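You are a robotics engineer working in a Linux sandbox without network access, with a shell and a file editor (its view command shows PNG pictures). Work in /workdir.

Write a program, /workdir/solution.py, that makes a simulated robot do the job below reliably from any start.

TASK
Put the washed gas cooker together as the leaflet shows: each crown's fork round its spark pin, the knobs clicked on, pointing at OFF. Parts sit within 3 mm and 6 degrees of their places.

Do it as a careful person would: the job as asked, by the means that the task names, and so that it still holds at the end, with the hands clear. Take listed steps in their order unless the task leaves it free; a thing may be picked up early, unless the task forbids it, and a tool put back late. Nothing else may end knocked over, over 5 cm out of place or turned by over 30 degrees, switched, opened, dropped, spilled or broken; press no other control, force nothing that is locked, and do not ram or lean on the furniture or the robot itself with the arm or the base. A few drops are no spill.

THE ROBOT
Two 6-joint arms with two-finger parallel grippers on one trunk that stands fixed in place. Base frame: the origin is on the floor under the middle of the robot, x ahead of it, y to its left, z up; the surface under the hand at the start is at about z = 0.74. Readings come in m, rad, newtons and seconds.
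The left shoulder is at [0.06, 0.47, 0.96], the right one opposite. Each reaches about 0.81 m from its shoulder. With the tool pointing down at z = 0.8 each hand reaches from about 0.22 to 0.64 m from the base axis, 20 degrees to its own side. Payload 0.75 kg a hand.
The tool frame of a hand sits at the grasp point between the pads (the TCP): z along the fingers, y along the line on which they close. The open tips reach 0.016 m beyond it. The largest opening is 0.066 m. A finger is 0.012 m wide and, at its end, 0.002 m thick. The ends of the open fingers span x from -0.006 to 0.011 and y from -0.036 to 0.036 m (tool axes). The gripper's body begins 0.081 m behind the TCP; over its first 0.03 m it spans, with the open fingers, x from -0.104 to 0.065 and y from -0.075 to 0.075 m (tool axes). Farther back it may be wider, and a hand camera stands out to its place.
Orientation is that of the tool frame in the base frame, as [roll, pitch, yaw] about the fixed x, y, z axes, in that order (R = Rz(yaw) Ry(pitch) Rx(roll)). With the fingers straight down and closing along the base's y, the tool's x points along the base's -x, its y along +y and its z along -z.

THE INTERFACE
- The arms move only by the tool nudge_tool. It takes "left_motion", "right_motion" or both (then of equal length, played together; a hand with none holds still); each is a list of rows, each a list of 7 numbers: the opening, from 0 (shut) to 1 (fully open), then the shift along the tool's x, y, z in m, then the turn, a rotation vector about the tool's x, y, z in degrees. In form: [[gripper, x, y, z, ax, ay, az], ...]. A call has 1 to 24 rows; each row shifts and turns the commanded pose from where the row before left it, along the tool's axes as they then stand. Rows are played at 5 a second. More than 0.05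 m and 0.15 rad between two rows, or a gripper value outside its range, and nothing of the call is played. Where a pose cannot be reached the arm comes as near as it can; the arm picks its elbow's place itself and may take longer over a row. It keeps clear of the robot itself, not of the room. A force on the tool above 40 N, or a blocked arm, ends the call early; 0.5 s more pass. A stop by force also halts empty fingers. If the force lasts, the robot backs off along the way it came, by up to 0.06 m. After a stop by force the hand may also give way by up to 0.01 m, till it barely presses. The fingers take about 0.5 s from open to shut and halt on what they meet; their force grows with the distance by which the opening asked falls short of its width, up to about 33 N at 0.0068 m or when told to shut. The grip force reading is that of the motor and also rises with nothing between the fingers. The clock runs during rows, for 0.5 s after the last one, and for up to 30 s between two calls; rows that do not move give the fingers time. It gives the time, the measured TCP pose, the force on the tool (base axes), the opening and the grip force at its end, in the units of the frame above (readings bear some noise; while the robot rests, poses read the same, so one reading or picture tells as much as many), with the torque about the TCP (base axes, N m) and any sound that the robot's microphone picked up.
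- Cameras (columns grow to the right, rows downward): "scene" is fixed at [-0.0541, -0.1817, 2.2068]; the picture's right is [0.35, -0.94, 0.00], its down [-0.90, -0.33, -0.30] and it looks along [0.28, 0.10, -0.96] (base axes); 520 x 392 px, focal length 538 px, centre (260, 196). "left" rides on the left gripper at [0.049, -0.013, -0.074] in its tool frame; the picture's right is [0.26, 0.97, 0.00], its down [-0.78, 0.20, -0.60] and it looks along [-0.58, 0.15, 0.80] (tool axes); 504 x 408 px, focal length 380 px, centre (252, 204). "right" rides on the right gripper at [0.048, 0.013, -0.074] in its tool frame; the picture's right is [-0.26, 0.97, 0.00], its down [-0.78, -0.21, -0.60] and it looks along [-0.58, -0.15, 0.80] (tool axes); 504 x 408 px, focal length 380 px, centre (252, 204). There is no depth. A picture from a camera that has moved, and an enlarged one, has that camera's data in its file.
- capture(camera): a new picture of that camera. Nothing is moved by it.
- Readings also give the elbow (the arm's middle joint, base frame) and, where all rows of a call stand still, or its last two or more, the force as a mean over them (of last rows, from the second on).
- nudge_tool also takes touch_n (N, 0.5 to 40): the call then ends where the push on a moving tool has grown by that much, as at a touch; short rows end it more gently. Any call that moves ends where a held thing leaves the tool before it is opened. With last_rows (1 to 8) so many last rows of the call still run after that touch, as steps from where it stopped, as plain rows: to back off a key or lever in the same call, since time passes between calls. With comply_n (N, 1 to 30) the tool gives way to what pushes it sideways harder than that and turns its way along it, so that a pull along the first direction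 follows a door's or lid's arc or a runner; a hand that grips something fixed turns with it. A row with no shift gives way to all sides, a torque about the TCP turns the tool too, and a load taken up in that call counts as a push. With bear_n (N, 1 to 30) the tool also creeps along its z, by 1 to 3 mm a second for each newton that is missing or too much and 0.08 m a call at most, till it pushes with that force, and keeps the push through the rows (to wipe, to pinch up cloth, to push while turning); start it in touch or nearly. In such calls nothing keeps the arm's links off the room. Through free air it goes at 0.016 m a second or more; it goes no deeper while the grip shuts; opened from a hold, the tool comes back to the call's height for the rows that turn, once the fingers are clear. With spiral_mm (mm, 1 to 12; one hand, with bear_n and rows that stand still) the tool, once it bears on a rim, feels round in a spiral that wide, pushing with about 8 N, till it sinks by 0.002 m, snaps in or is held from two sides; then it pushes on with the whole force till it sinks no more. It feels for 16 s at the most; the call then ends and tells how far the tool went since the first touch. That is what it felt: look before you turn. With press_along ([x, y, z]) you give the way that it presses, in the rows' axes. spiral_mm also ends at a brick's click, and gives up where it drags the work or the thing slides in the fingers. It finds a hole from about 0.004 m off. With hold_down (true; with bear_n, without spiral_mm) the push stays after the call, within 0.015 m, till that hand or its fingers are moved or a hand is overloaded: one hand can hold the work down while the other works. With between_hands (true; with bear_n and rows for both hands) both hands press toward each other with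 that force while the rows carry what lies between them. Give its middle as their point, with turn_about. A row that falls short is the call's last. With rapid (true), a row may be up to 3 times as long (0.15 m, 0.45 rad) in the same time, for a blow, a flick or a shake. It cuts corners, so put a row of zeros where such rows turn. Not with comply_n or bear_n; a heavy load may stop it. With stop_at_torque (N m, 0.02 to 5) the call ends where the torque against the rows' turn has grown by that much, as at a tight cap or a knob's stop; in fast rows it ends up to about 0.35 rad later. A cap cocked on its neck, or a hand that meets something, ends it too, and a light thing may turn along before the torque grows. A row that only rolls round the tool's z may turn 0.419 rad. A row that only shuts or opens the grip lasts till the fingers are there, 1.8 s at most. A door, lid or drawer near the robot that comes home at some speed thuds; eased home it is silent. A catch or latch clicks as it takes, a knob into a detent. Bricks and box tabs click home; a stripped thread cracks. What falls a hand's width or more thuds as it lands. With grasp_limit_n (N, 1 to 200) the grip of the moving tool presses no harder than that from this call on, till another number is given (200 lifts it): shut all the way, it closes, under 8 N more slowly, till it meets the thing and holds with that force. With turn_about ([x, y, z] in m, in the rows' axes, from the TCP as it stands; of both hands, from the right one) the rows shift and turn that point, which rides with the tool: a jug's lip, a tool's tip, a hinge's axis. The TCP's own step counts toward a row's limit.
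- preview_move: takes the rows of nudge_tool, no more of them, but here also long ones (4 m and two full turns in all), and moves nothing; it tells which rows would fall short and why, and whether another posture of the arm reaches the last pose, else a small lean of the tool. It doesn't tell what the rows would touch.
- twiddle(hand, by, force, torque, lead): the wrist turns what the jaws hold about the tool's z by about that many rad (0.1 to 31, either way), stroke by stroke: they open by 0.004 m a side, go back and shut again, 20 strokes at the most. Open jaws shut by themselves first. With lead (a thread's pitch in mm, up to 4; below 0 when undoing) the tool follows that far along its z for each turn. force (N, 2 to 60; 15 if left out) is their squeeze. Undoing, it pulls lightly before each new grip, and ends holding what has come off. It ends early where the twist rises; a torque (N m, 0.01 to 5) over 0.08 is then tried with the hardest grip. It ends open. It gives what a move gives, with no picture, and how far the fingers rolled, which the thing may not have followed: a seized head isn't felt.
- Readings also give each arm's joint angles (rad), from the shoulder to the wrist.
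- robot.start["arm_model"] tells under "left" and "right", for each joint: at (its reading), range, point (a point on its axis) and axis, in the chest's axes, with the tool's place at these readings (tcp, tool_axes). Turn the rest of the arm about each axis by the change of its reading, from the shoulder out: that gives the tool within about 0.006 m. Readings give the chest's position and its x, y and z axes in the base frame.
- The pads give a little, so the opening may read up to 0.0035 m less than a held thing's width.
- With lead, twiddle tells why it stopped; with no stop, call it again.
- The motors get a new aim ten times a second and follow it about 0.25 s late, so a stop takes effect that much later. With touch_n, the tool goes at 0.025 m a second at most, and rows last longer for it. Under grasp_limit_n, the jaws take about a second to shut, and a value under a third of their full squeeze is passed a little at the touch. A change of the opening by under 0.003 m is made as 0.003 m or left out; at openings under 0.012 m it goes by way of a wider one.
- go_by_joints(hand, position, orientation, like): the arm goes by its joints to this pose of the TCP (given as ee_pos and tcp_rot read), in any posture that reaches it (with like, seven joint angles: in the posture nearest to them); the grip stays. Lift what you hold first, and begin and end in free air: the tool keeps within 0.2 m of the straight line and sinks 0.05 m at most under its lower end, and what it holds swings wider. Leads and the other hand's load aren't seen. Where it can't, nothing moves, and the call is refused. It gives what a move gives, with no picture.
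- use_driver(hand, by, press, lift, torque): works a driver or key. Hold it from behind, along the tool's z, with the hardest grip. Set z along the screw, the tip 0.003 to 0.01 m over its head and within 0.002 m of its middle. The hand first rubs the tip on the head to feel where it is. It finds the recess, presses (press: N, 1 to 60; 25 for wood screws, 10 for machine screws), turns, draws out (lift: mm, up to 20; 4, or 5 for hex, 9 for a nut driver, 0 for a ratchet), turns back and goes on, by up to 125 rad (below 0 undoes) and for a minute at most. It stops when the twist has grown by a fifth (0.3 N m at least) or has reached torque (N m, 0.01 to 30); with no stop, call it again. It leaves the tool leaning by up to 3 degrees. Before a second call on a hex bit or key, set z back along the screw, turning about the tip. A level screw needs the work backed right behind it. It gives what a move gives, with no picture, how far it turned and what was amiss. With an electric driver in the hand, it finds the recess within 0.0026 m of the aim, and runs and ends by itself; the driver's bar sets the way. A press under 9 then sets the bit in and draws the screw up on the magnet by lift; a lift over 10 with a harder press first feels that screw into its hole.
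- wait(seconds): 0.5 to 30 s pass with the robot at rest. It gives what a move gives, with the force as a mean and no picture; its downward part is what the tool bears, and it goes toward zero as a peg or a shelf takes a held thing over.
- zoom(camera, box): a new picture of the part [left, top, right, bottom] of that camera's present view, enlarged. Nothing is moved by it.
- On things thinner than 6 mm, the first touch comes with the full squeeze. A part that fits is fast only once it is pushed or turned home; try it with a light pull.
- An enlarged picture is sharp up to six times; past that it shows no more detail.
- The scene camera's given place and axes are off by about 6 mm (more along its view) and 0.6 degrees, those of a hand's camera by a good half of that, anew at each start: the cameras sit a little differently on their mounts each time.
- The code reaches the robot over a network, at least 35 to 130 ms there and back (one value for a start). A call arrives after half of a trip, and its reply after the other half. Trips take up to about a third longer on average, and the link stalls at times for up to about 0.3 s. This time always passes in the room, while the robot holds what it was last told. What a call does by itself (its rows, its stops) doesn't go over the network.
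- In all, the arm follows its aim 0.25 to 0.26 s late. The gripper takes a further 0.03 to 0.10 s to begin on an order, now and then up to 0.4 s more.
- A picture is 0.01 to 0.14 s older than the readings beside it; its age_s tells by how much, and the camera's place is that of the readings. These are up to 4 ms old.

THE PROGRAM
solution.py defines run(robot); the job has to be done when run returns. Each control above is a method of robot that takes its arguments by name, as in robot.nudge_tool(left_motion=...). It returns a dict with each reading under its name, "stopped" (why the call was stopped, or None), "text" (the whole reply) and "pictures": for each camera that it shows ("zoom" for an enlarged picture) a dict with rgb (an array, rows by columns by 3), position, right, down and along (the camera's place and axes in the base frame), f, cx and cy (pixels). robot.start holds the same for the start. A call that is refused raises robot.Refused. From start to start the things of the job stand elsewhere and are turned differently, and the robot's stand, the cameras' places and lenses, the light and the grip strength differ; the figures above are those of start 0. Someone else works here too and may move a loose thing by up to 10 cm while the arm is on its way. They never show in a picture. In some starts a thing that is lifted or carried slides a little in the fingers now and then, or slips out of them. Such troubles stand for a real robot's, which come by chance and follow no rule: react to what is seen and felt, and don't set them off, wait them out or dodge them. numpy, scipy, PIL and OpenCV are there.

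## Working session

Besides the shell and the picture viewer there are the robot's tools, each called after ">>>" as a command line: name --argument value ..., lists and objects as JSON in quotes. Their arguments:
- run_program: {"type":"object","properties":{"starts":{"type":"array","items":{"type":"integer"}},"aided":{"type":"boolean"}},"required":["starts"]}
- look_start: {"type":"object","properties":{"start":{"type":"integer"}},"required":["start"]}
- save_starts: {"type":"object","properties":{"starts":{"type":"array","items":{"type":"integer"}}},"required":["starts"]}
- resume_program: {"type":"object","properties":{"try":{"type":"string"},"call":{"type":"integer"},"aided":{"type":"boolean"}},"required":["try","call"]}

Start 0 reads:
time: 0.0
left_ee_pos: [0.3237, 0.1453, 1.0289]
left_tcp_rot: [3.133, -0.007, -3.142]
left_contact_force: [-0.4, 0.6, -1.1]
left_moment: [0.04, 0.06, 0.03]
left_width: 0.0659
left_grasp_force: 0.1
left_joint angles: [0.89, 0.209, 0.0, 1.401, 0.0, 1.541, 0.888]
left_elbow: [0.136, 0.376, 1.2409]
right_ee_pos: [0.3247, -0.1419, 1.0188]
right_tcp_rot: [-3.131, -0.005, -3.141]
right_contact_force: [0.0, 0.3, -1.4]
right_moment: [0.04, -0.02, 0.04]
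right_width: 0.0659
right_grasp_force: 0.2
right_joint angles: [0.892, 0.225, 0.0, 1.415, -0.002, 1.513, 0.892]
right_elbow: [0.138, -0.3731, 1.2388]
chest position: [0.0, -0.0, 0.9599]
chest axes: [[1.0, -0.0002, 0.0], [0.0002, 1.0, 0.0], [0.0, 0.0, 1.0]]
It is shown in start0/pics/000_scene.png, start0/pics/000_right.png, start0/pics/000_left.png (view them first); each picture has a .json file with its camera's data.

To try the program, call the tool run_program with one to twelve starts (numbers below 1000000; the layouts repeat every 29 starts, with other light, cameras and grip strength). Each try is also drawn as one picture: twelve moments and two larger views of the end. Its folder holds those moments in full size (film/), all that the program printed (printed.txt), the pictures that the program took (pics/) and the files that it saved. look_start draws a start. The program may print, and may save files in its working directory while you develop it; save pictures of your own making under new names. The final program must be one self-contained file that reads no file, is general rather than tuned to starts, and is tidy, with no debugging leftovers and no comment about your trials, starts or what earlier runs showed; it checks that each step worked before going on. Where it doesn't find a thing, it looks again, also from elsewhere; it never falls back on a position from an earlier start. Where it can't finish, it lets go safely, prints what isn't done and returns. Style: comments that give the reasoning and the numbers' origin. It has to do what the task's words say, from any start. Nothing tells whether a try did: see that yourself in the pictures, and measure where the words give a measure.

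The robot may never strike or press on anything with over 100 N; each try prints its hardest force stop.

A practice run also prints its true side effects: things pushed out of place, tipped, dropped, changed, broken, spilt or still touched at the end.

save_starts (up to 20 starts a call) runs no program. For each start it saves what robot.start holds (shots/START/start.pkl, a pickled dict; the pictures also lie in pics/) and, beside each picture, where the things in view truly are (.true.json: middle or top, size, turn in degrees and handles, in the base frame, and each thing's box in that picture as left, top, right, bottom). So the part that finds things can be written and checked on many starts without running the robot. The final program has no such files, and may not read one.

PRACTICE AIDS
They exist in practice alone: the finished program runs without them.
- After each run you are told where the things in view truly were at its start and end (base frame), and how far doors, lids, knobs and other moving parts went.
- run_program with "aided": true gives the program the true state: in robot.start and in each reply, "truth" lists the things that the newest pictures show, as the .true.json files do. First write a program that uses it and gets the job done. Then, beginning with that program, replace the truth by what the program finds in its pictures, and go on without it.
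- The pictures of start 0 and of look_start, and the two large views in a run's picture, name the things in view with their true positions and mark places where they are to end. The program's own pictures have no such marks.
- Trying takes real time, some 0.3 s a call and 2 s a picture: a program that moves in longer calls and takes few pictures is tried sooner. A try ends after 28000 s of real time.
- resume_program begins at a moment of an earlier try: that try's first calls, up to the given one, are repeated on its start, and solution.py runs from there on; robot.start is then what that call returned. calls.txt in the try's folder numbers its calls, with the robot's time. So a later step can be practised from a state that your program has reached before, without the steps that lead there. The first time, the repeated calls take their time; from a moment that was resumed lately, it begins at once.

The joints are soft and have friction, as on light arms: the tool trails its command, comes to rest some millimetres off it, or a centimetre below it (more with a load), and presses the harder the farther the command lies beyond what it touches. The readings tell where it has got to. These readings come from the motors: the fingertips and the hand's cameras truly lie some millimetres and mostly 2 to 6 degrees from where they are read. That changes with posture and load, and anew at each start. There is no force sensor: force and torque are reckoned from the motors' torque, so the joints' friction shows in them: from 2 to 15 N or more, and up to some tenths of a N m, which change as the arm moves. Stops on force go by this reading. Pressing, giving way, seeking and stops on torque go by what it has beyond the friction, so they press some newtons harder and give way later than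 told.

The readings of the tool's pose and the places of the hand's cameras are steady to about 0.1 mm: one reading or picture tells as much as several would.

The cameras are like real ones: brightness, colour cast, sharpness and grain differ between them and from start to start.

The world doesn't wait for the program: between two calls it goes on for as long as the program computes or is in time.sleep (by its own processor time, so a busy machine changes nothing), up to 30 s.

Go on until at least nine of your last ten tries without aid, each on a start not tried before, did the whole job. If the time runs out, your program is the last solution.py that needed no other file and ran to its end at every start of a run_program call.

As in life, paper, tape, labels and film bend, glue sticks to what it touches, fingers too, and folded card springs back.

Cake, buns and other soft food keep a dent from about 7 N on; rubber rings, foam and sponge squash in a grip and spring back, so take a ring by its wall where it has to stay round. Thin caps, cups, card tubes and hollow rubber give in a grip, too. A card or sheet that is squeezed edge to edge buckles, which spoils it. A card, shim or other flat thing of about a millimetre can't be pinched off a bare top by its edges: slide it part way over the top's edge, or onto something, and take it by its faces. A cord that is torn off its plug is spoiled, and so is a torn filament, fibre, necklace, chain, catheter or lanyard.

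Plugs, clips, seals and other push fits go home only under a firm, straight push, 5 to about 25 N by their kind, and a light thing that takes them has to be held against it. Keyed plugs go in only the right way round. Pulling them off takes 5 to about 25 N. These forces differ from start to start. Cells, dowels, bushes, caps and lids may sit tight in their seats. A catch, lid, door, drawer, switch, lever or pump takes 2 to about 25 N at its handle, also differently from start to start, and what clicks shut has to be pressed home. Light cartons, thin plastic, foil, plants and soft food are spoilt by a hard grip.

```bash
cd /workdir; ls -laR . | head -50; cat start0/pics/*.json; nproc; free -g; python3 -c "import cv2, scipy, numpy; print(cv2.__version__, scipy.__version__, numpy.__version__)"; python3 --version
```

```text
.:
total 16
drwxr-xr-x  4 agent agent 4096 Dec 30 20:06 .
drwxr-xr-x 22 root  root  4096 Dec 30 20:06 ..
drwxr-xr-x  2 agent agent 4096 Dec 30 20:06 pics
drwxr-xr-x  3 agent agent 4096 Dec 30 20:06 start0

./pics:
total 8
drwxr-xr-x 2 agent agent 4096 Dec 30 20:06 .
drwxr-xr-x 4 agent agent 4096 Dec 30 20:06 ..

./start0:
total 12
drwxr-xr-x 3 agent agent 4096 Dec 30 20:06 .
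drwxr-xr-x 4 agent agent 4096 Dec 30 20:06 ..
drwxr-xr-x 2 agent agent 4096 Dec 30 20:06 pics

./start0/pics:
total 880
drwxr-xr-x 2 agent agent   4096 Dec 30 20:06 .
drwxr-xr-x 3 agent agent   4096 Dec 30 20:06 ..
-rw-r--r-- 1 agent agent    198 Jan  1  1970 000_left.json
-rw-r--r-- 1 agent agent 298064 Jan  1  1970 000_left.png
-rw-r--r-- 1 agent agent    199 Jan  1  1970 000_right.json
-rw-r--r-- 1 agent agent 268838 Jan  1  1970 000_right.png
-rw-r--r-- 1 agent agent    199 Jan  1  1970 000_scene.json
-rw-r--r-- 1 agent agent 308647 Jan  1  1970 000_scene.png
{"position": [0.2757, 0.1309, 1.1028], "right": [-0.2573, 0.9663, 0.0113], "down": [0.7789, 0.2004, 0.5943], "along": [0.5719, 0.1618, -0.8042], "f": 379.9, "cx": 252.0, "cy": 204.0, "age_s": 0.106}{"position": [0.2771, -0.1286, 1.0926], "right": [0.2539, 0.9671, -0.0105], "down": [0.7792, -0.198, 0.5947], "along": [0.573, -0.1591, -0.8039], "f": 379.9, "cx": 252.0, "cy": 204.0, "age_s": 0.115}{"position": [-0.0541, -0.1817, 2.2068], "right": [0.3493, -0.937, 0.0], "down": [-0.8952, -0.3337, -0.2955], "along": [0.2769, 0.1032, -0.9554], "f": 538.5, "cx": 260.0, "cy": 196.0, "age_s": 0.112}2
               total        used        free      shared  buff/cache   available
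Mem:               3           0           3           0           0           3
Swap:              0           0           0
4.12.0 1.16.1 2.3.5
Python 3.13.15
```

View /workdir/start0/pics/000_scene.png

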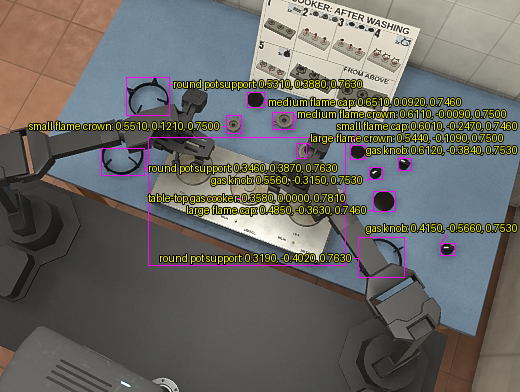

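View /workdir/start0/pics/000_right.png

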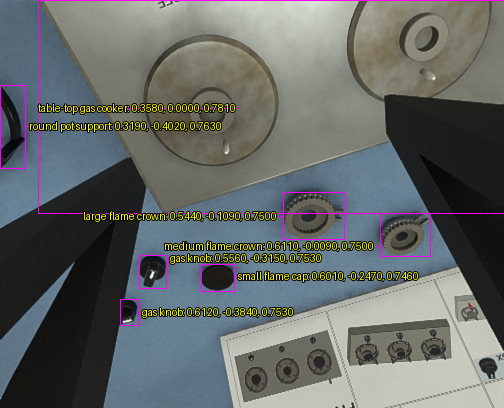

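View /workdir/start0/pics/000_left.png

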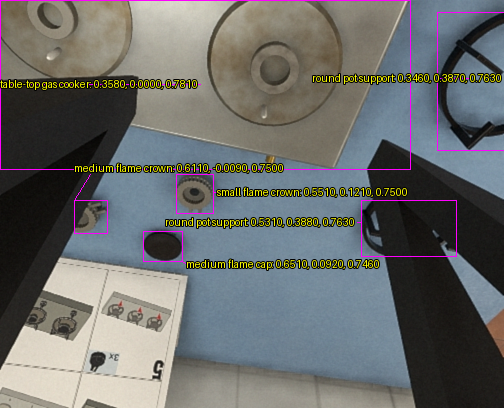

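>>> save_starts --starts '[0,1,2,3,4,5,6,7,8,9,10,11,12,13,14,15,16,17,18,19]'

```text
shots/0: start.pkl, pics/000_scene.true.json, pics/000_right.true.json, pics/000_left.true.json
shots/1: start.pkl, pics/000_scene.true.json, pics/000_right.true.json, pics/000_left.true.json
shots/2: start.pkl, pics/000_scene.true.json, pics/000_right.true.json, pics/000_left.true.json
shots/3: start.pkl, pics/000_scene.true.json, pics/000_right.true.json, pics/000_left.true.json
shots/4: start.pkl, pics/000_scene.true.json, pics/000_right.true.json, pics/000_left.true.json
shots/5: start.pkl, pics/000_scene.true.json, pics/000_right.true.json, pics/000_left.true.json
shots/6: start.pkl, pics/000_scene.true.json, pics/000_right.true.json, pics/000_left.true.json
shots/7: start.pkl, pics/000_scene.true.json, pics/000_right.true.json, pics/000_left.true.json
shots/8: start.pkl, pics/000_scene.true.json, pics/000_right.true.json, pics/000_left.true.json
shots/9: start.pkl, pics/000_scene.true.json, pics/000_right.true.json, pics/000_left.true.json
shots/10: start.pkl, pics/000_scene.true.json, pics/000_right.true.json, pics/000_left.true.json
shots/11: start.pkl, pics/000_scene.true.json, pics/000_right.true.json, pics/000_left.true.json
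shots/12: start.pkl, pics/000_scene.true.json, pics/000_right.true.json, pics/000_left.true.json
shots/13: start.pkl, pics/000_scene.true.json, pics/000_right.true.json, pics/000_left.true.json
shots/14: start.pkl, pics/000_scene.true.json, pics/000_right.true.json, pics/000_left.true.json
shots/15: start.pkl, pics/000_scene.true.json, pics/000_right.true.json, pics/000_left.true.json
shots/16: start.pkl, pics/000_scene.true.json, pics/000_right.true.json, pics/000_left.true.json
shots/17: start.pkl, pics/000_scene.true.json, pics/000_right.true.json, pics/000_left.true.json
shots/18: start.pkl, pics/000_scene.true.json, pics/000_right.true.json, pics/000_left.true.json
shots/19: start.pkl, pics/000_scene.true.json, pics/000_right.true.json, pics/000_left.true.json
```

```bash
cd /workdir; ls -R shots/0; cat shots/0/pics/*scene*.true.json; python3 -c "
import pickle
d=pickle.load(open('shots/0/start.pkl','rb'))
for k,v in d.items():
    if k!='pictures': print(k, v)
    else:
        for c,p in v.items(): print(c,{a:(b if a!='rgb' else b.shape) for a,b in p.items()})
"
```

```text
shots/0:
pics
start.pkl

shots/0/pics:
000_left.json
000_left.png
000_left.true.json
000_right.json
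000_right.png
000_right.true.json
000_scene.json
000_scene.png
000_scene.true.json
{"time_s": 0.0, "things": [{"name": "table-top gas cooker", "centre": [0.358, 0.0, 0.781], "size": [0.5, 0.236, 0.083], "yaw": -90.0, "tilt": 0, "foot_top_z": [0.74, 0.823], "box": [148, 137, 345, 265]}, {"name": "large flame crown", "centre": [0.544, -0.109, 0.75], "size": [0.058, 0.069, 0.021], "yaw": -22.0, "tilt": 0, "foot_top_z": [0.74, 0.761], "box": [296, 143, 306, 158]}, {"name": "large flame cap", "centre": [0.485, -0.363, 0.746], "size": [0.059, 0.059, 0.011], "yaw": 89.0, "tilt": 0, "foot_top_z": [0.74, 0.751], "box": [373, 191, 395, 211]}, {"name": "round pot support", "centre": [0.346, 0.387, 0.763], "size": [0.119, 0.119, 0.046], "yaw": 28.0, "tilt": 0, "foot_top_z": [0.74, 0.786], "box": [101, 148, 144, 175]}, {"name": "small flame crown", "centre": [0.551, 0.121, 0.75], "size": [0.042, 0.053, 0.021], "yaw": -80.0, "tilt": 0, "foot_top_z": [0.74, 0.761], "box": [226, 115, 241, 133]}, {"name": "small flame cap", "centre": [0.601, -0.247, 0.746], "size": [0.043, 0.043, 0.011], "yaw": -162.0, "tilt": 0, "foot_top_z": [0.74, 0.751], "box": [350, 145, 365, 159]}, {"name": "round pot support", "centre": [0.531, 0.388, 0.763], "size": [0.119, 0.119, 0.046], "yaw": -135.0, "tilt": 0, "foot_top_z": [0.74, 0.786], "box": [126, 77, 169, 115]}, {"name": "medium flame crown", "centre": [0.611, -0.009, 0.75], "size": [0.05, 0.061, 0.021], "yaw": 31.0, "tilt": 0, "foot_top_z": [0.74, 0.761], "box": [272, 112, 293, 129]}, {"name": "medium flame cap", "centre": [0.651, 0.092, 0.746], "size": [0.051, 0.051, 0.011], "yaw": -85.0, "tilt": 0, "foot_top_z": [0.74, 0.751], "box": [247, 92, 264, 107]}, {"name": "round pot support", "centre": [0.319, -0.402, 0.763], "size": [0.119, 0.119, 0.046], "yaw":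 3.0, "tilt": 0, "foot_top_z": [0.74, 0.786], "box": [358, 237, 404, 277]}, {"name": "gas knob", "centre": [0.612, -0.384, 0.753], "size": [0.032, 0.032, 0.026], "yaw": -3.0, "tilt": 0, "foot_top_z": [0.74, 0.766], "box": [398, 158, 411, 170]}, {"name": "gas knob", "centre": [0.415, -0.566, 0.753], "size": [0.032, 0.032, 0.026], "yaw": 19.0, "tilt": 0, "foot_top_z": [0.74, 0.766], "box": [440, 243, 455, 255]}, {"name": "gas knob", "centre": [0.556, -0.315, 0.753], "size": [0.032, 0.032, 0.026], "yaw": 49.0, "tilt": 0, "foot_top_z": [0.74, 0.766], "box": [369, 167, 382, 179]}]}stopped None
text time: 0.0
left_ee_pos: [0.3237, 0.1453, 1.0289]
left_tcp_rot: [3.133, -0.007, -3.142]
left_contact_force: [-0.4, 0.6, -1.1]
left_moment: [0.04, 0.06, 0.03]
left_width: 0.0659
left_grasp_force: 0.1
left_joint angles: [0.89, 0.209, 0.0, 1.401, 0.0, 1.541, 0.888]
left_elbow: [0.136, 0.376, 1.2409]
right_ee_pos: [0.3247, -0.1419, 1.0188]
right_tcp_rot: [-3.131, -0.005, -3.141]
right_contact_force: [0.0, 0.3, -1.4]
right_moment: [0.04, -0.02, 0.04]
right_width: 0.0659
right_grasp_force: 0.2
right_joint angles: [0.892, 0.225, 0.0, 1.415, -0.002, 1.513, 0.892]
right_elbow: [0.138, -0.3731, 1.2388]
chest position: [0.0, -0.0, 0.9599]
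chest axes: [[1.0, -0.0002, 0.0], [0.0002, 1.0, 0.0], [0.0, 0.0, 1.0]]
time 0.0
left_ee_pos [0.3237, 0.1453, 1.0289]
left_tcp_rot [3.133, -0.007, -3.142]
left_contact_force [-0.4, 0.6, -1.1]
left_moment [0.04, 0.06, 0.03]
left_width 0.0659
left_grasp_force 0.1
left_joint angles [0.89, 0.209, 0.0, 1.401, 0.0, 1.541, 0.888]
left_elbow [0.136, 0.376, 1.2409]
right_ee_pos [0.3247, -0.1419, 1.0188]
right_tcp_rot [-3.131, -0.005, -3.141]
right_contact_force [0.0, 0.3, -1.4]
right_moment [0.04, -0.02, 0.04]
right_width 0.0659
right_grasp_force 0.2
right_joint angles [0.892, 0.225, 0.0, 1.415, -0.002, 1.513, 0.892]
right_elbow [0.138, -0.3731, 1.2388]
chest position [0.0, -0.0, 0.9599]
chest axes [[1.0, -0.0002, 0.0], [0.0002, 1.0, 0.0], [0.0, 0.0, 1.0]]
scene {'position': array([-0.0541, -0.1817,  2.2068]), 'right': array([ 0.3493, -0.937 ,  0.    ]), 'down': array([-0.8952, -0.3337, -0.2955]), 'along': array([ 0.2769,  0.1032, -0.9554]), 'f': 538.5, 'cx': 260.0, 'cy': 196.0, 'age_s': 0.112, 'rgb': (392, 520, 3)}
right {'position': array([ 0.2771, -0.1286,  1.0926]), 'right': array([ 0.2539,  0.9671, -0.0105]), 'down': array([ 0.7792, -0.198 ,  0.5947]), 'along': array([ 0.573 , -0.1591, -0.8039]), 'f': 379.9, 'cx': 252.0, 'cy': 204.0, 'age_s': 0.115, 'rgb': (408, 504, 3)}
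left {'position': array([0.2757, 0.1309, 1.1028]), 'right': array([-0.2573,  0.9663,  0.0113]), 'down': array([0.7789, 0.2004, 0.5943]), 'along': array([ 0.5719,  0.1618, -0.8042]), 'f': 379.9, 'cx': 252.0, 'cy': 204.0, 'age_s': 0.106, 'rgb': (408, 504, 3)}
arm_model {'left': {'at': [0.88942, 0.20996, 0.0, 1.4022, -0.00017, 1.5413, 0.88855], 'range': [[-3.05433, 3.05433], [-1.81514, 1.22173], [0.0, 0.0], [0.03491, 3.10669], [-3.05433, 3.05433], [-1.8326, 2.19911], [-3.05433, 3.05433]], 'point': [[0.06, 0.47, -0.048], [0.06, 0.47, 0.0], [0.06, 0.47, 0.0], [0.1361, 0.3762, 0.281], [0.2619, 0.221, 0.2727], [0.3249, 0.1434, 0.2686], [0.3241, 0.1444, 0.1638]], 'axis': [[0.0, 0.0, -1.0], [0.7767, 0.6299, 0.0], [0.0, 0.0, 0.0], [0.7767, 0.6299, 0.0], [-0.6293, 0.776, 0.0414], [0.7767, 0.6299, 0.0002], [0.0074, -0.0095, 0.9999]], 'slides': [False, False, False, False, False, False, False], 'tcp': [0.3235, 0.1453, 0.0688], 'tool_axes': [[-1.0, 0.0, 0.0066], [0.0, 1.0, 0.0095], [-0.0066, 0.0095, -0.9999]]}, 'right': {'at': [0.89256, 0.22462, 0.0, 1.41529, -0.00087, 1.51372, 0.89117], 'range': [[-3.05433, 3.05433], [-1.81514, 1.22173], [0.0, 0.0], [0.03491, 3.10669], [-3.05433, 3.05433], [-1.8326, 2.19911], [-3.05433, 3.05433]], 'point': [[0.06, -0.47, -0.0481], [0.06, -0.47, 0.0], [0.06, -0.47, 0.0], [0.1383, -0.3728, 0.2792], [0.2635, -0.2174, 0.2654], [0.3261, -0.1397, 0.2585], [0.3254, -0.1408, 0.1538]], 'axis': [[0.0, 0.0, 1.0], [-0.7787, 0.6274, 0.0], [0.0, 0.0, 0.0], [-0.7787, 0.6274, 0.0], [0.6259, 0.7768, -0.069], [-0.7787, 0.6273, -0.001], [-0.0069, -0.01, -0.9999]], 'slides': [False, False, False, False, False, False, False], 'tcp': [0.3248, -0.1417, 0.0588], 'tool_axes': [[-1.0, -0.0007, 0.0061], [-0.0007, 1.0, -0.01], [-0.0061, -0.01, -0.9999]]}}
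```

>>> save_starts --starts '[20,21,22,23,24,25,26,27,28]'

```text
shots/20: start.pkl, pics/000_scene.true.json, pics/000_right.true.json, pics/000_left.true.json
shots/21: start.pkl, pics/000_scene.true.json, pics/000_right.true.json, pics/000_left.true.json
shots/22: start.pkl, pics/000_scene.true.json, pics/000_right.true.json, pics/000_left.true.json
shots/23: start.pkl, pics/000_scene.true.json, pics/000_right.true.json, pics/000_left.true.json
shots/24: start.pkl, pics/000_scene.true.json, pics/000_right.true.json, pics/000_left.true.json
shots/25: start.pkl, pics/000_scene.true.json, pics/000_right.true.json, pics/000_left.true.json
shots/26: start.pkl, pics/000_scene.true.json, pics/000_right.true.json, pics/000_left.true.json
shots/27: start.pkl, pics/000_scene.true.json, pics/000_right.true.json, pics/000_left.true.json
shots/28: start.pkl, pics/000_scene.true.json, pics/000_right.true.json, pics/000_left.true.json
```

```bash
cd /workdir; mkdir -p dev; cat > dev/mont.py <<'E'
import pickle,sys,numpy as np,cv2
def load(s): return pickle.load(open(f'/workdir/shots/{s}/start.pkl','rb'))
if __name__=='__main__':
    cam=sys.argv[1]; out=sys.argv[2]; ss=list(map(int,sys.argv[3:]))
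    ims=[load(s)['pictures'][cam]['rgb'][:,:,::-1].copy() for s in ss]
    for im,s in zip(ims,ss): cv2.putText(im,str(s),(5,25),0,0.8,(0,0,255),2)
    while len(ims)%3: ims.append(ims[0]*0)
    cv2.imwrite(out,np.vstack([np.hstack(ims[i:i+3]) for i in range(0,len(ims),3)]))
E
python3 dev/mont.py scene dev/m1.png 0 1 2 3 4 5 6 7 8; python3 dev/mont.py scene dev/m2.png 9 10 11 12 13 14 15 16 17
```

```text
(no output)
```

View /workdir/dev/m1.png

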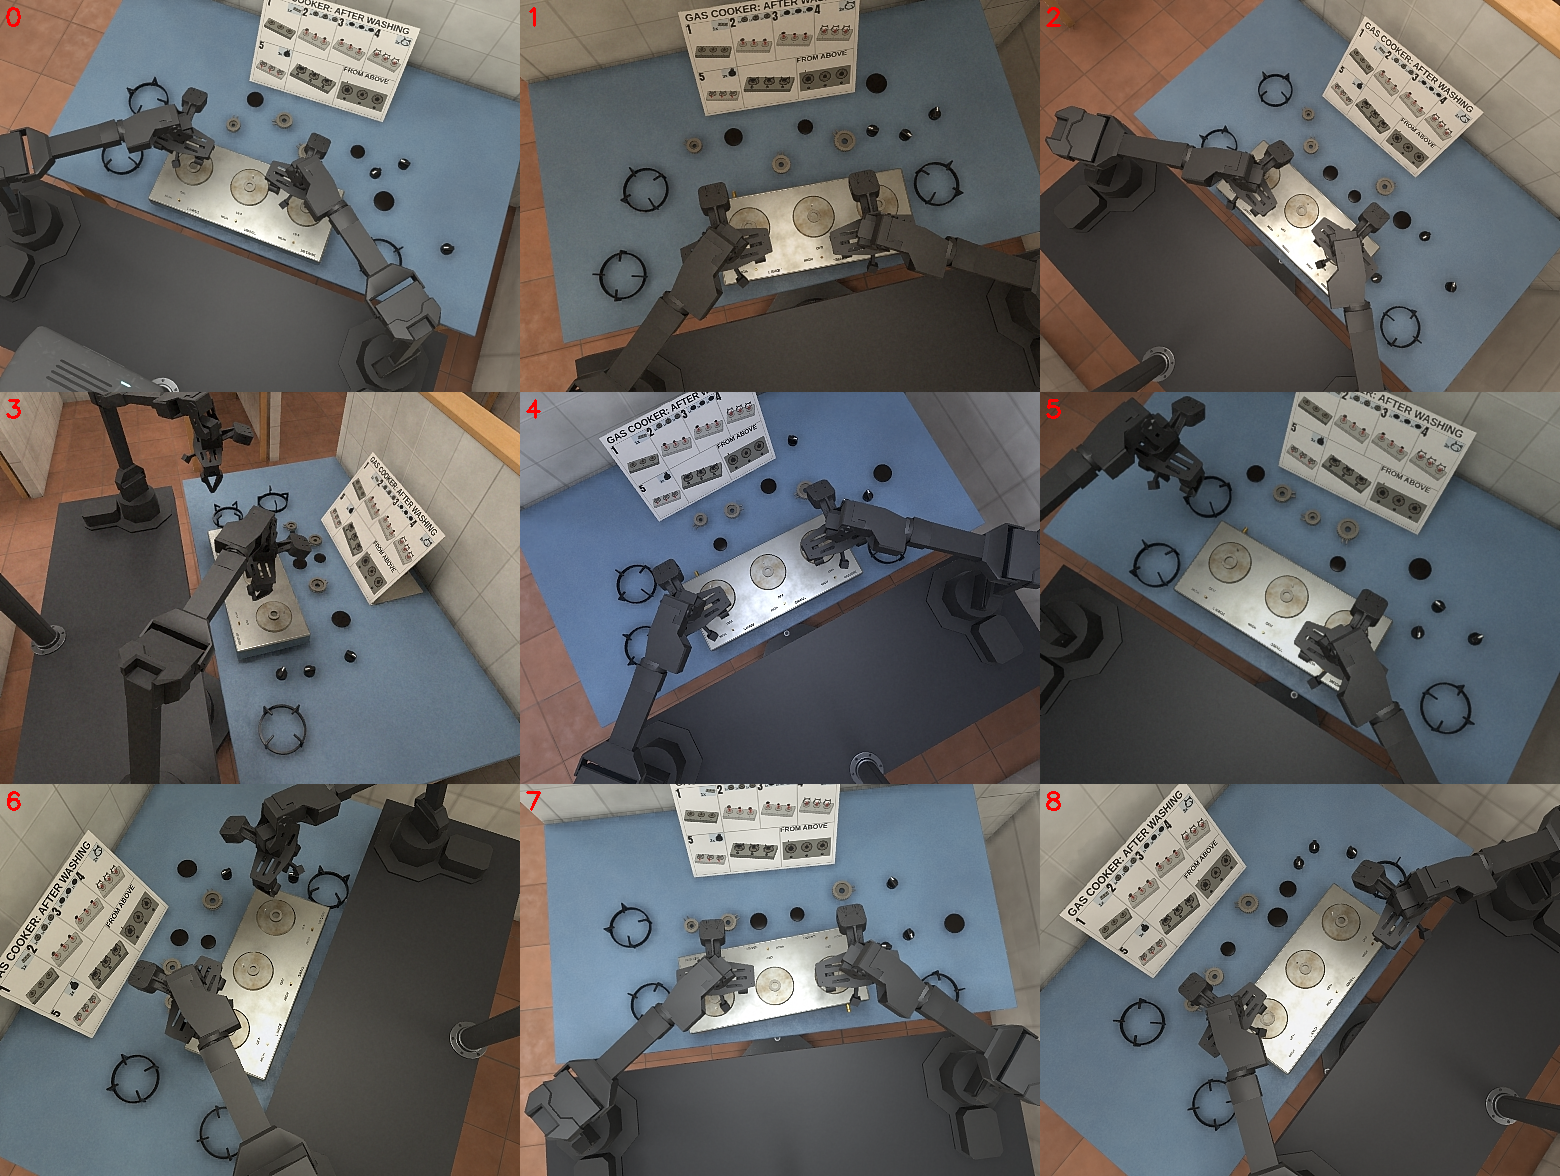

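```bash
cd /workdir; cat > dev/lay.py <<'E'
import json,pickle,numpy as np
import matplotlib
E
python3 -c "import matplotlib; print(matplotlib.__version__)"; python3 -c "import torch" ; python3 -c "import sklearn"; python3 -c "import mujoco"; python3 -c "import numba"; which gcc g++ cc; pip list 2>/dev/null
cat > dev/lay.py <<'E'
import json,pickle,numpy as np
for s in range(29):
    th={}
    for c in ['scene','left','right']:
        for t in json.load(open(f'shots/{s}/pics/000_{c}.true.json'))['things']:
            th[(t['name'],tuple(t['centre']))]=t
    d=pickle.load(open(f'shots/{s}/start.pkl','rb'))
    o=f"{s}: L{d['left_ee_pos']} R{d['right_ee_pos']} chest{d['chest position']} n={len(th)}\n   "
    for k,t in sorted(th.items()):
        n=''.join(w[0] for w in t['name'].split()[:-1])+t['name'].split()[-1][:3]
        o+=f" {n}({t['centre'][0]:.2f},{t['centre'][1]:.2f},{t['yaw']:.0f})"
        if 'cooker' in t['name']: o+=str(t['size'])+str(t['foot_top_z'])
        if t['tilt']: o+='TILT'
    print(o)
E
python3 dev/lay.py
```

```text
0: L[0.3237, 0.1453, 1.0289] R[0.3247, -0.1419, 1.0188] chest[0.0, -0.0, 0.9599] n=13
    gkno(0.41,-0.57,19) gkno(0.56,-0.32,49) gkno(0.61,-0.38,-3) lfcap(0.48,-0.36,89) lfcro(0.54,-0.11,-22) mfcap(0.65,0.09,-85) mfcro(0.61,-0.01,31) rpsup(0.32,-0.40,3) rpsup(0.35,0.39,28) rpsup(0.53,0.39,-135) sfcap(0.60,-0.25,-162) sfcro(0.55,0.12,-80) tgcoo(0.36,0.00,-90)[0.5, 0.236, 0.083][0.74, 0.823]
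1: L[0.3087, 0.1738, 1.0835] R[0.2789, -0.079, 1.052] chest[-0.0001, 0.0001, 0.96] n=13
    gkno(0.55,-0.32,130) gkno(0.58,-0.24,-23) gkno(0.59,-0.42,-112) lfcap(0.71,-0.28,-112) lfcro(0.57,-0.15,-59) mfcap(0.65,0.14,116) mfcro(0.55,0.03,-99) rpsup(0.35,0.49,119) rpsup(0.40,-0.37,1) rpsup(0.56,0.40,-24) sfcap(0.63,-0.06,-121) sfcro(0.65,0.25,-37) tgcoo(0.37,-0.02,-93)[0.5, 0.236, 0.083][0.74, 0.823]
2: L[0.2746, 0.0927, 1.0664] R[0.3236, -0.1439, 1.0595] chest[-0.0, -0.0001, 0.96] n=13
    gkno(0.39,-0.29,61) gkno(0.53,-0.47,-61) gkno(0.59,-0.31,78) lfcap(0.58,-0.23,-82) lfcro(0.62,-0.12,-124) mfcap(0.53,0.04,-67) mfcro(0.56,0.15,-57) rpsup(0.33,-0.44,-130) rpsup(0.34,0.37,-24) rpsup(0.62,0.38,-50) sfcap(0.53,-0.07,49) sfcro(0.63,0.24,-15) tgcoo(0.36,0.02,-90)[0.5, 0.236, 0.083][0.74, 0.823]
3: L[0.2947, 0.197, 1.1088] R[0.3427, -0.0899, 1.0155] chest[0.0001, 0.0001, 0.9601] n=13
    gkno(0.39,-0.21,-45) gkno(0.46,-0.22,86) gkno(0.59,-0.21,-145) lfcap(0.61,-0.09,-177) lfcro(0.59,0.05,-73) mfcap(0.56,0.16,-105) mfcro(0.65,0.25,115) rpsup(0.35,-0.35,-12) rpsup(0.36,0.47,176) rpsup(0.56,0.51,132) sfcap(0.64,0.17,-71) sfcro(0.58,0.35,63) tgcoo(0.39,0.11,-90)[0.5, 0.236, 0.083][0.74, 0.823]
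4: L[0.312, 0.167, 1.07] R[0.32, -0.1529, 1.0692] chest[-0.0002, -0.0001, 0.96] n=13
    gkno(0.46,-0.41,-99) gkno(0.47,-0.34,-69) gkno(0.74,-0.29,133) lfcap(0.51,-0.49,-28) lfcro(0.57,-0.24,0) mfcap(0.64,-0.15,77) mfcro(0.62,-0.02,173) rpsup(0.30,-0.39,-126) rpsup(0.37,0.40,75) rpsup(0.55,0.35,-109) sfcap(0.54,0.07,-178) sfcro(0.64,0.09,24) tgcoo(0.38,-0.02,-91)[0.5, 0.236, 0.083][0.74, 0.823]
5: L[0.4343, 0.3735, 1.0574] R[0.2838, -0.0599, 1.0593] chest[0.0001, -0.0001, 0.96] n=13
    gkno(0.50,-0.21,110) gkno(0.56,-0.34,-126) gkno(0.58,-0.22,-7) lfcap(0.65,-0.14,11) lfcro(0.64,0.07,105) mfcap(0.65,0.37,-42) mfcro(0.64,0.27,-150) rpsup(0.30,0.45,-75) rpsup(0.37,-0.35,132) rpsup(0.53,0.44,-174) sfcap(0.55,0.05,63) sfcro(0.62,0.18,26) tgcoo(0.38,0.11,-90)[0.5, 0.236, 0.083][0.74, 0.823]
6: L[0.3609, 0.2118, 1.0436] R[0.3354, -0.1127, 1.0401] chest[-0.0002, -0.0, 0.96] n=12
    gkno(0.35,-0.31,-81) gkno(0.53,-0.25,-32) lfcap(0.65,-0.22,-45) lfcro(0.54,-0.15,-142) mfcap(0.57,-0.01,102) mfcro(0.56,0.08,-100) rpsup(0.24,-0.31,92) rpsup(0.25,0.41,-6) rpsup(0.51,0.38,-86) sfcap(0.49,-0.03,-87) sfcro(0.51,0.17,11) tgcoo(0.33,0.02,-89)[0.5, 0.236, 0.083][0.74, 0.823]
7: L[0.3387, 0.1044, 1.0362] R[0.3131, -0.1654, 1.108] chest[0.0, -0.0002, 0.9599] n=13
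    gkno(0.43,-0.35,-11) gkno(0.46,-0.42,100) gkno(0.62,-0.40,-61) lfcap(0.48,-0.56,-10) lfcro(0.62,-0.25,-176) mfcap(0.56,0.01,-99) mfcro(0.56,0.09,-153) rpsup(0.28,-0.47,138) rpsup(0.35,0.34,13) rpsup(0.58,0.38,-39) sfcap(0.56,-0.11,-62) sfcro(0.57,0.20,-60) tgcoo(0.37,-0.01,94)[0.5, 0.236, 0.083][0.74, 0.823]
8: L[0.3985, 0.2363, 1.007] R[0.2688, -0.1089, 1.075] chest[0.0001, -0.0001, 0.9599] n=13
    gkno(0.50,-0.35,75) gkno(0.60,-0.30,35) gkno(0.60,-0.23,42) lfcap(0.55,-0.06,-6) lfcro(0.64,-0.04,-46) mfcap(0.58,-0.15,-119) mfcro(0.58,0.18,-82) rpsup(0.36,0.44,-87) rpsup(0.37,-0.35,-130) rpsup(0.65,0.40,170) sfcap(0.60,0.10,-113) sfcro(0.57,0.28,101) tgcoo(0.38,0.02,-89)[0.5, 0.236, 0.083][0.74, 0.823]
9: L[0.3542, 0.4022, 1.0424] R[0.2892, -0.0234, 1.0606] chest[0.0, -0.0001, 0.96] n=13
    gkno(0.42,-0.25,152) gkno(0.54,-0.31,53) gkno(0.66,-0.14,-48) lfcap(0.45,-0.16,-109) lfcro(0.53,-0.04,-36) mfcap(0.49,0.31,-93) mfcro(0.51,0.23,-76) rpsup(0.28,-0.23,161) rpsup(0.29,0.50,100) rpsup(0.47,0.55,171) sfcap(0.54,0.40,152) sfcro(0.60,0.29,-166) tgcoo(0.31,0.14,-90)[0.5, 0.236, 0.083][0.74, 0.823]
10: L[0.3385, 0.1042, 0.9779] R[0.4022, -0.2576, 1.0335] chest[-0.0003, -0.0001, 0.96] n=13
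    gkno(0.45,-0.44,7) gkno(0.45,-0.36,28) gkno(0.56,-0.34,131) lfcap(0.64,-0.06,-178) lfcro(0.59,-0.16,-63) mfcap(0.56,-0.04,-81) mfcro(0.60,0.06,139) rpsup(0.31,-0.42,45) rpsup(0.44,0.32,-97) rpsup(0.64,0.30,-101) sfcap(0.63,-0.26,-159) sfcro(0.59,0.18,111) tgcoo(0.38,-0.03,-88)[0.5, 0.236, 0.083][0.74, 0.823]
11: L[0.3415, 0.0933, 1.0046] R[0.3619, -0.2094, 1.0396] chest[0.0001, -0.0, 0.96] n=13
    gkno(0.48,-0.42,-19) gkno(0.54,-0.41,-40) gkno(0.55,-0.57,-177) lfcap(0.62,-0.36,-104) lfcro(0.63,-0.25,-97) mfcap(0.64,-0.08,4) mfcro(0.62,0.01,58) rpsup(0.32,0.27,-112) rpsup(0.35,-0.46,92) rpsup(0.58,0.31,-153) sfcap(0.57,-0.11,83) sfcro(0.60,0.10,115) tgcoo(0.38,-0.10,-84)[0.5, 0.236, 0.083][0.74, 0.823]
12: L[0.2757, 0.0908, 1.0544] R[0.3795, -0.1748, 1.0] chest[0.0001, -0.0001, 0.96] n=14
    gkno(0.42,-0.46,133) gkno(0.46,-0.35,-78) gkno(0.50,-0.41,73) lfcap(0.53,-0.28,105) lfcro(0.59,-0.14,-20) lea(0.76,0.00,-90) mfcap(0.59,0.15,-83) mfcro(0.49,-0.06,-130) rpsup(0.26,-0.42,-92) rpsup(0.29,0.34,177) rpsup(0.54,0.34,69) sfcap(0.50,-0.18,57) sfcro(0.49,0.11,-125) tgcoo(0.31,-0.06,-90)[0.5, 0.236, 0.083][0.74, 0.823]
13: L[0.4068, 0.3414, 1.0062] R[0.3709, -0.6595, 1.0432] chest[0.0001, 0.0, 0.96] n=13
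    gkno(0.51,-0.27,162) gkno(0.52,-0.34,-102) gkno(0.63,-0.19,47) lfcap(0.75,-0.28,126) lfcro(0.66,-0.06,11) mfcap(0.63,-0.28,55) mfcro(0.69,0.13,-29) rpsup(0.40,-0.30,-7) rpsup(0.44,0.46,92) rpsup(0.62,0.50,153) sfcap(0.61,0.04,-101) sfcro(0.62,0.35,-57) tgcoo(0.45,0.06,-91)[0.5, 0.236, 0.083][0.74, 0.823]
14: L[0.2632, 0.1229, 1.0814] R[0.2766, -0.0867, 1.0556] chest[-0.0002, 0.0002, 0.96] n=13
    gkno(0.32,-0.26,-94) gkno(0.41,-0.35,-89) gkno(0.53,-0.21,178) lfcap(0.59,-0.26,77) lfcro(0.60,-0.06,-111) mfcap(0.53,0.03,-64) mfcro(0.50,0.15,-72) rpsup(0.28,-0.35,-89) rpsup(0.36,0.37,107) rpsup(0.54,0.36,-28) sfcap(0.51,-0.11,8) sfcro(0.52,0.22,-80) tgcoo(0.32,0.03,-90)[0.5, 0.236, 0.083][0.74, 0.823]
15: L[0.3319, 0.1234, 1.04] R[0.3143, -0.1635, 1.0914] chest[0.0001, 0.0001, 0.9601] n=13
    gkno(0.32,-0.36,-57) gkno(0.45,-0.37,-117) gkno(0.60,-0.36,69) lfcap(0.58,-0.28,-175) lfcro(0.57,-0.19,101) mfcap(0.55,0.10,64) mfcro(0.65,0.05,125) rpsup(0.32,-0.48,34) rpsup(0.37,0.37,131) rpsup(0.58,0.34,122) sfcap(0.56,-0.07,94) sfcro(0.64,0.18,145) tgcoo(0.37,-0.05,-91)[0.5, 0.236, 0.083][0.74, 0.823]
16: L[0.3598, 0.2138, 1.0598] R[0.339, -0.1005, 0.9787] chest[-0.0001, -0.0, 0.96] n=13
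    gkno(0.45,-0.44,-137) gkno(0.47,-0.26,125) gkno(0.64,-0.18,-9) lfcap(0.63,0.07,90) lfcro(0.56,-0.12,166) mfcap(0.55,0.11,-103) mfcro(0.64,0.15,-174) rpsup(0.31,-0.32,-101) rpsup(0.35,0.45,-5) rpsup(0.53,0.42,-59) sfcap(0.56,0.02,109) sfcro(0.56,0.28,-145) tgcoo(0.38,0.06,-90)[0.5, 0.236, 0.083][0.74, 0.823]
17: L[0.3481, 0.2324, 1.0395] R[0.2734, -0.0969, 1.0578] chest[-0.0001, 0.0001, 0.9601] n=13
    gkno(0.33,-0.25,-76) gkno(0.48,-0.26,150) gkno(0.64,-0.20,-65) lfcap(0.49,-0.38,-60) lfcro(0.55,-0.12,149) mfcap(0.51,0.06,-71) mfcro(0.61,0.18,145) rpsup(0.29,-0.42,-11) rpsup(0.33,0.42,-91) rpsup(0.52,0.45,63) sfcap(0.53,0.20,-82) sfcro(0.57,0.29,-83) tgcoo(0.33,0.07,-87)[0.5, 0.236, 0.083][0.74, 0.823]
18: L[0.2687, 0.1096, 1.0698] R[0.3366, -0.1082, 0.9784] chest[0.0001, 0.0001, 0.96] n=13
    gkno(0.40,-0.29,-72) gkno(0.49,-0.35,17) gkno(0.52,-0.30,-96) lfcap(0.62,-0.27,157) lfcro(0.52,-0.15,-66) mfcap(0.53,-0.02,-180) mfcro(0.60,0.12,-72) rpsup(0.28,-0.39,-60) rpsup(0.28,0.37,-119) rpsup(0.63,0.35,2) sfcap(0.61,-0.15,130) sfcro(0.45,0.30,97) tgcoo(0.33,0.01,-90)[0.5, 0.236, 0.083][0.74, 0.823]
19: L[0.3357, 0.1136, 1.0371] R[0.3585, -0.215, 1.0136] chest[0.0001, 0.0, 0.9599] n=13
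    gkno(0.47,-0.36,86) gkno(0.53,-0.39,164) gkno(0.61,-0.51,75) lfcap(0.64,-0.32,81) lfcro(0.59,-0.17,-90) mfcap(0.60,-0.06,26) mfcro(0.54,0.12,32) rpsup(0.31,0.32,-152) rpsup(0.35,-0.48,-159) rpsup(0.62,0.30,-123) sfcap(0.56,-0.26,-56) sfcro(0.65,0.04,-27) tgcoo(0.36,-0.07,-89)[0.5, 0.236, 0.083][0.74, 0.823]
20: L[0.2653, 0.1177, 1.0911] R[0.3719, -0.1917, 1.0323] chest[0.0, 0.0001, 0.9601] n=13
    gkno(0.45,-0.36,-65) gkno(0.52,-0.24,34) gkno(0.58,-0.31,-42) lfcap(0.53,-0.40,170) lfcro(0.63,-0.21,-113) mfcap(0.55,-0.05,-62) mfcro(0.57,0.07,-65) rpsup(0.28,0.33,110) rpsup(0.30,-0.41,89) rpsup(0.46,0.37,175) sfcap(0.64,-0.06,-25) sfcro(0.69,0.18,32) tgcoo(0.36,-0.03,-90)[0.5, 0.236, 0.083][0.74, 0.823]
21: L[0.3263, 0.1394, 1.0115] R[0.3199, -0.1521, 1.0428] chest[0.0002, -0.0001, 0.96] n=13
    gkno(0.44,-0.34,31) gkno(0.55,-0.32,-42) gkno(0.63,-0.23,-155) lfcap(0.56,-0.40,-116) lfcro(0.65,-0.15,21) mfcap(0.56,-0.16,108) mfcro(0.57,0.11,-92) rpsup(0.30,0.33,139) rpsup(0.34,-0.50,31) rpsup(0.48,0.38,97) sfcap(0.57,-0.01,-125) sfcro(0.57,0.19,-160) tgcoo(0.38,-0.04,-89)[0.5, 0.236, 0.083][0.74, 0.823]
22: L[0.3415, 0.0945, 1.027] R[0.3289, -0.132, 1.0499] chest[-0.0001, 0.0, 0.9599] n=13
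    gkno(0.42,-0.37,-56) gkno(0.54,-0.35,-104) gkno(0.58,-0.44,-125) lfcap(0.59,-0.26,-121) lfcro(0.62,-0.15,-59) mfcap(0.65,-0.06,106) mfcro(0.56,0.05,-64) rpsup(0.30,-0.40,71) rpsup(0.40,0.36,117) rpsup(0.64,0.29,-177) sfcap(0.55,-0.04,-159) sfcro(0.57,0.15,67) tgcoo(0.37,-0.04,-94)[0.5, 0.236, 0.083][0.74, 0.823]
23: L[0.3527, 0.2265, 1.0746] R[0.283, -0.0635, 1.0682] chest[-0.0001, -0.0002, 0.96] n=13
    gkno(0.46,-0.25,-145) gkno(0.52,-0.34,53) gkno(0.61,-0.32,38) lfcap(0.64,-0.17,108) lfcro(0.60,-0.05,129) mfcap(0.55,0.12,-165) mfcro(0.63,0.08,166) rpsup(0.32,0.44,-1) rpsup(0.33,-0.35,83) rpsup(0.65,0.41,-100) sfcap(0.55,-0.18,-52) sfcro(0.59,0.29,-93) tgcoo(0.36,0.10,-91)[0.5, 0.236, 0.083][0.74, 0.823]
24: L[0.3858, 0.1607, 0.9787] R[0.2736, -0.0974, 1.057] chest[0.0001, -0.0001, 0.96] n=13
    gkno(0.53,-0.44,118) gkno(0.54,-0.38,5) gkno(0.60,-0.33,143) lfcap(0.65,-0.26,80) lfcro(0.56,-0.17,-62) mfcap(0.59,0.24,135) mfcro(0.64,0.03,-94) rpsup(0.31,0.38,-93) rpsup(0.37,-0.40,-163) rpsup(0.56,0.40,-152) sfcap(0.56,-0.07,-90) sfcro(0.56,0.05,-177) tgcoo(0.37,-0.05,-91)[0.5, 0.236, 0.083][0.74, 0.823]
25: L[0.3751, 0.1848, 0.9786] R[0.3427, -0.0897, 1.0193] chest[0.0, 0.0001, 0.9601] n=13
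    gkno(0.41,-0.38,12) gkno(0.44,-0.30,-100) gkno(0.56,-0.23,-112) lfcap(0.42,-0.49,-134) lfcro(0.58,-0.09,108) mfcap(0.60,0.03,115) mfcro(0.57,0.15,-79) rpsup(0.28,0.43,61) rpsup(0.31,-0.35,-176) rpsup(0.51,0.40,-2) sfcap(0.66,0.12,129) sfcro(0.57,0.24,-129) tgcoo(0.37,0.04,-87)[0.5, 0.236, 0.083][0.74, 0.823]
26: L[0.307, 0.2844, 1.0946] R[0.3524, -0.0296, 0.9768] chest[-0.0001, -0.0, 0.96] n=13
    gkno(0.53,-0.27,-32) gkno(0.54,-0.16,4) gkno(0.59,-0.22,2) lfcap(0.64,-0.29,24) lfcro(0.61,-0.09,176) mfcap(0.71,-0.19,29) mfcro(0.69,0.10,-66) rpsup(0.38,-0.30,-172) rpsup(0.39,0.52,-116) rpsup(0.57,0.54,-40) sfcap(0.60,0.07,-6) sfcro(0.69,0.28,-77) tgcoo(0.42,0.14,-91)[0.5, 0.236, 0.083][0.74, 0.823]
27: L[0.3177, 0.1571, 1.0794] R[0.2833, -0.0627, 1.0674] chest[0.0, -0.0001, 0.96] n=13
    gkno(0.43,-0.34,20) gkno(0.50,-0.19,28) gkno(0.51,-0.34,36) lfcap(0.59,-0.20,52) lfcro(0.55,-0.07,-60) mfcap(0.52,0.06,67) mfcro(0.50,0.25,-95) rpsup(0.28,0.42,-48) rpsup(0.28,-0.31,164) rpsup(0.45,0.42,-84) sfcap(0.59,0.07,171) sfcro(0.61,0.27,98) tgcoo(0.33,0.06,-90)[0.5, 0.236, 0.083][0.74, 0.823]
28: L[0.3094, 0.1736, 1.0621] R[0.3351, -0.1152, 1.0435] chest[-0.0001, 0.0001, 0.9602] n=13
    gkno(0.48,-0.37,-104) gkno(0.59,-0.25,-149) gkno(0.63,-0.40,31) lfcap(0.68,-0.31,-161) lfcro(0.68,-0.08,-20) mfcap(0.58,0.00,-90) mfcro(0.65,0.09,-101) rpsup(0.35,-0.36,63) rpsup(0.44,0.36,-112) rpsup(0.64,0.38,-17) sfcap(0.59,-0.09,-36) sfcro(0.68,0.25,-145) tgcoo(0.42,0.00,-89)[0.5, 0.236, 0.083][0.74, 0.823]Traceback (most recent call last):
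  File "<string>", line 1, in <module>
    import matplotlib; print(matplotlib.__version__)
    ^^^^^^^^^^^^^^^^^
ModuleNotFoundError: No module named 'matplotlib'
Traceback (most recent call last):
  File "<string>", line 1, in <module>
    import torch
ModuleNotFoundError: No module named 'torch'
Traceback (most recent call last):
  File "<string>", line 1, in <module>
    import sklearn
ModuleNotFoundError: No module named 'sklearn'
Traceback (most recent call last):
  File "<string>", line 1, in <module>
    import numba
ModuleNotFoundError: No module named 'numba'
which: no gcc in (/usr/local/sbin:/usr/local/bin:/usr/sbin:/usr/bin:/sbin:/bin)
which: no g++ in (/usr/local/sbin:/usr/local/bin:/usr/sbin:/usr/bin:/sbin:/bin)
which: no cc in (/usr/local/sbin:/usr/local/bin:/usr/sbin:/usr/bin:/sbin:/bin)
```

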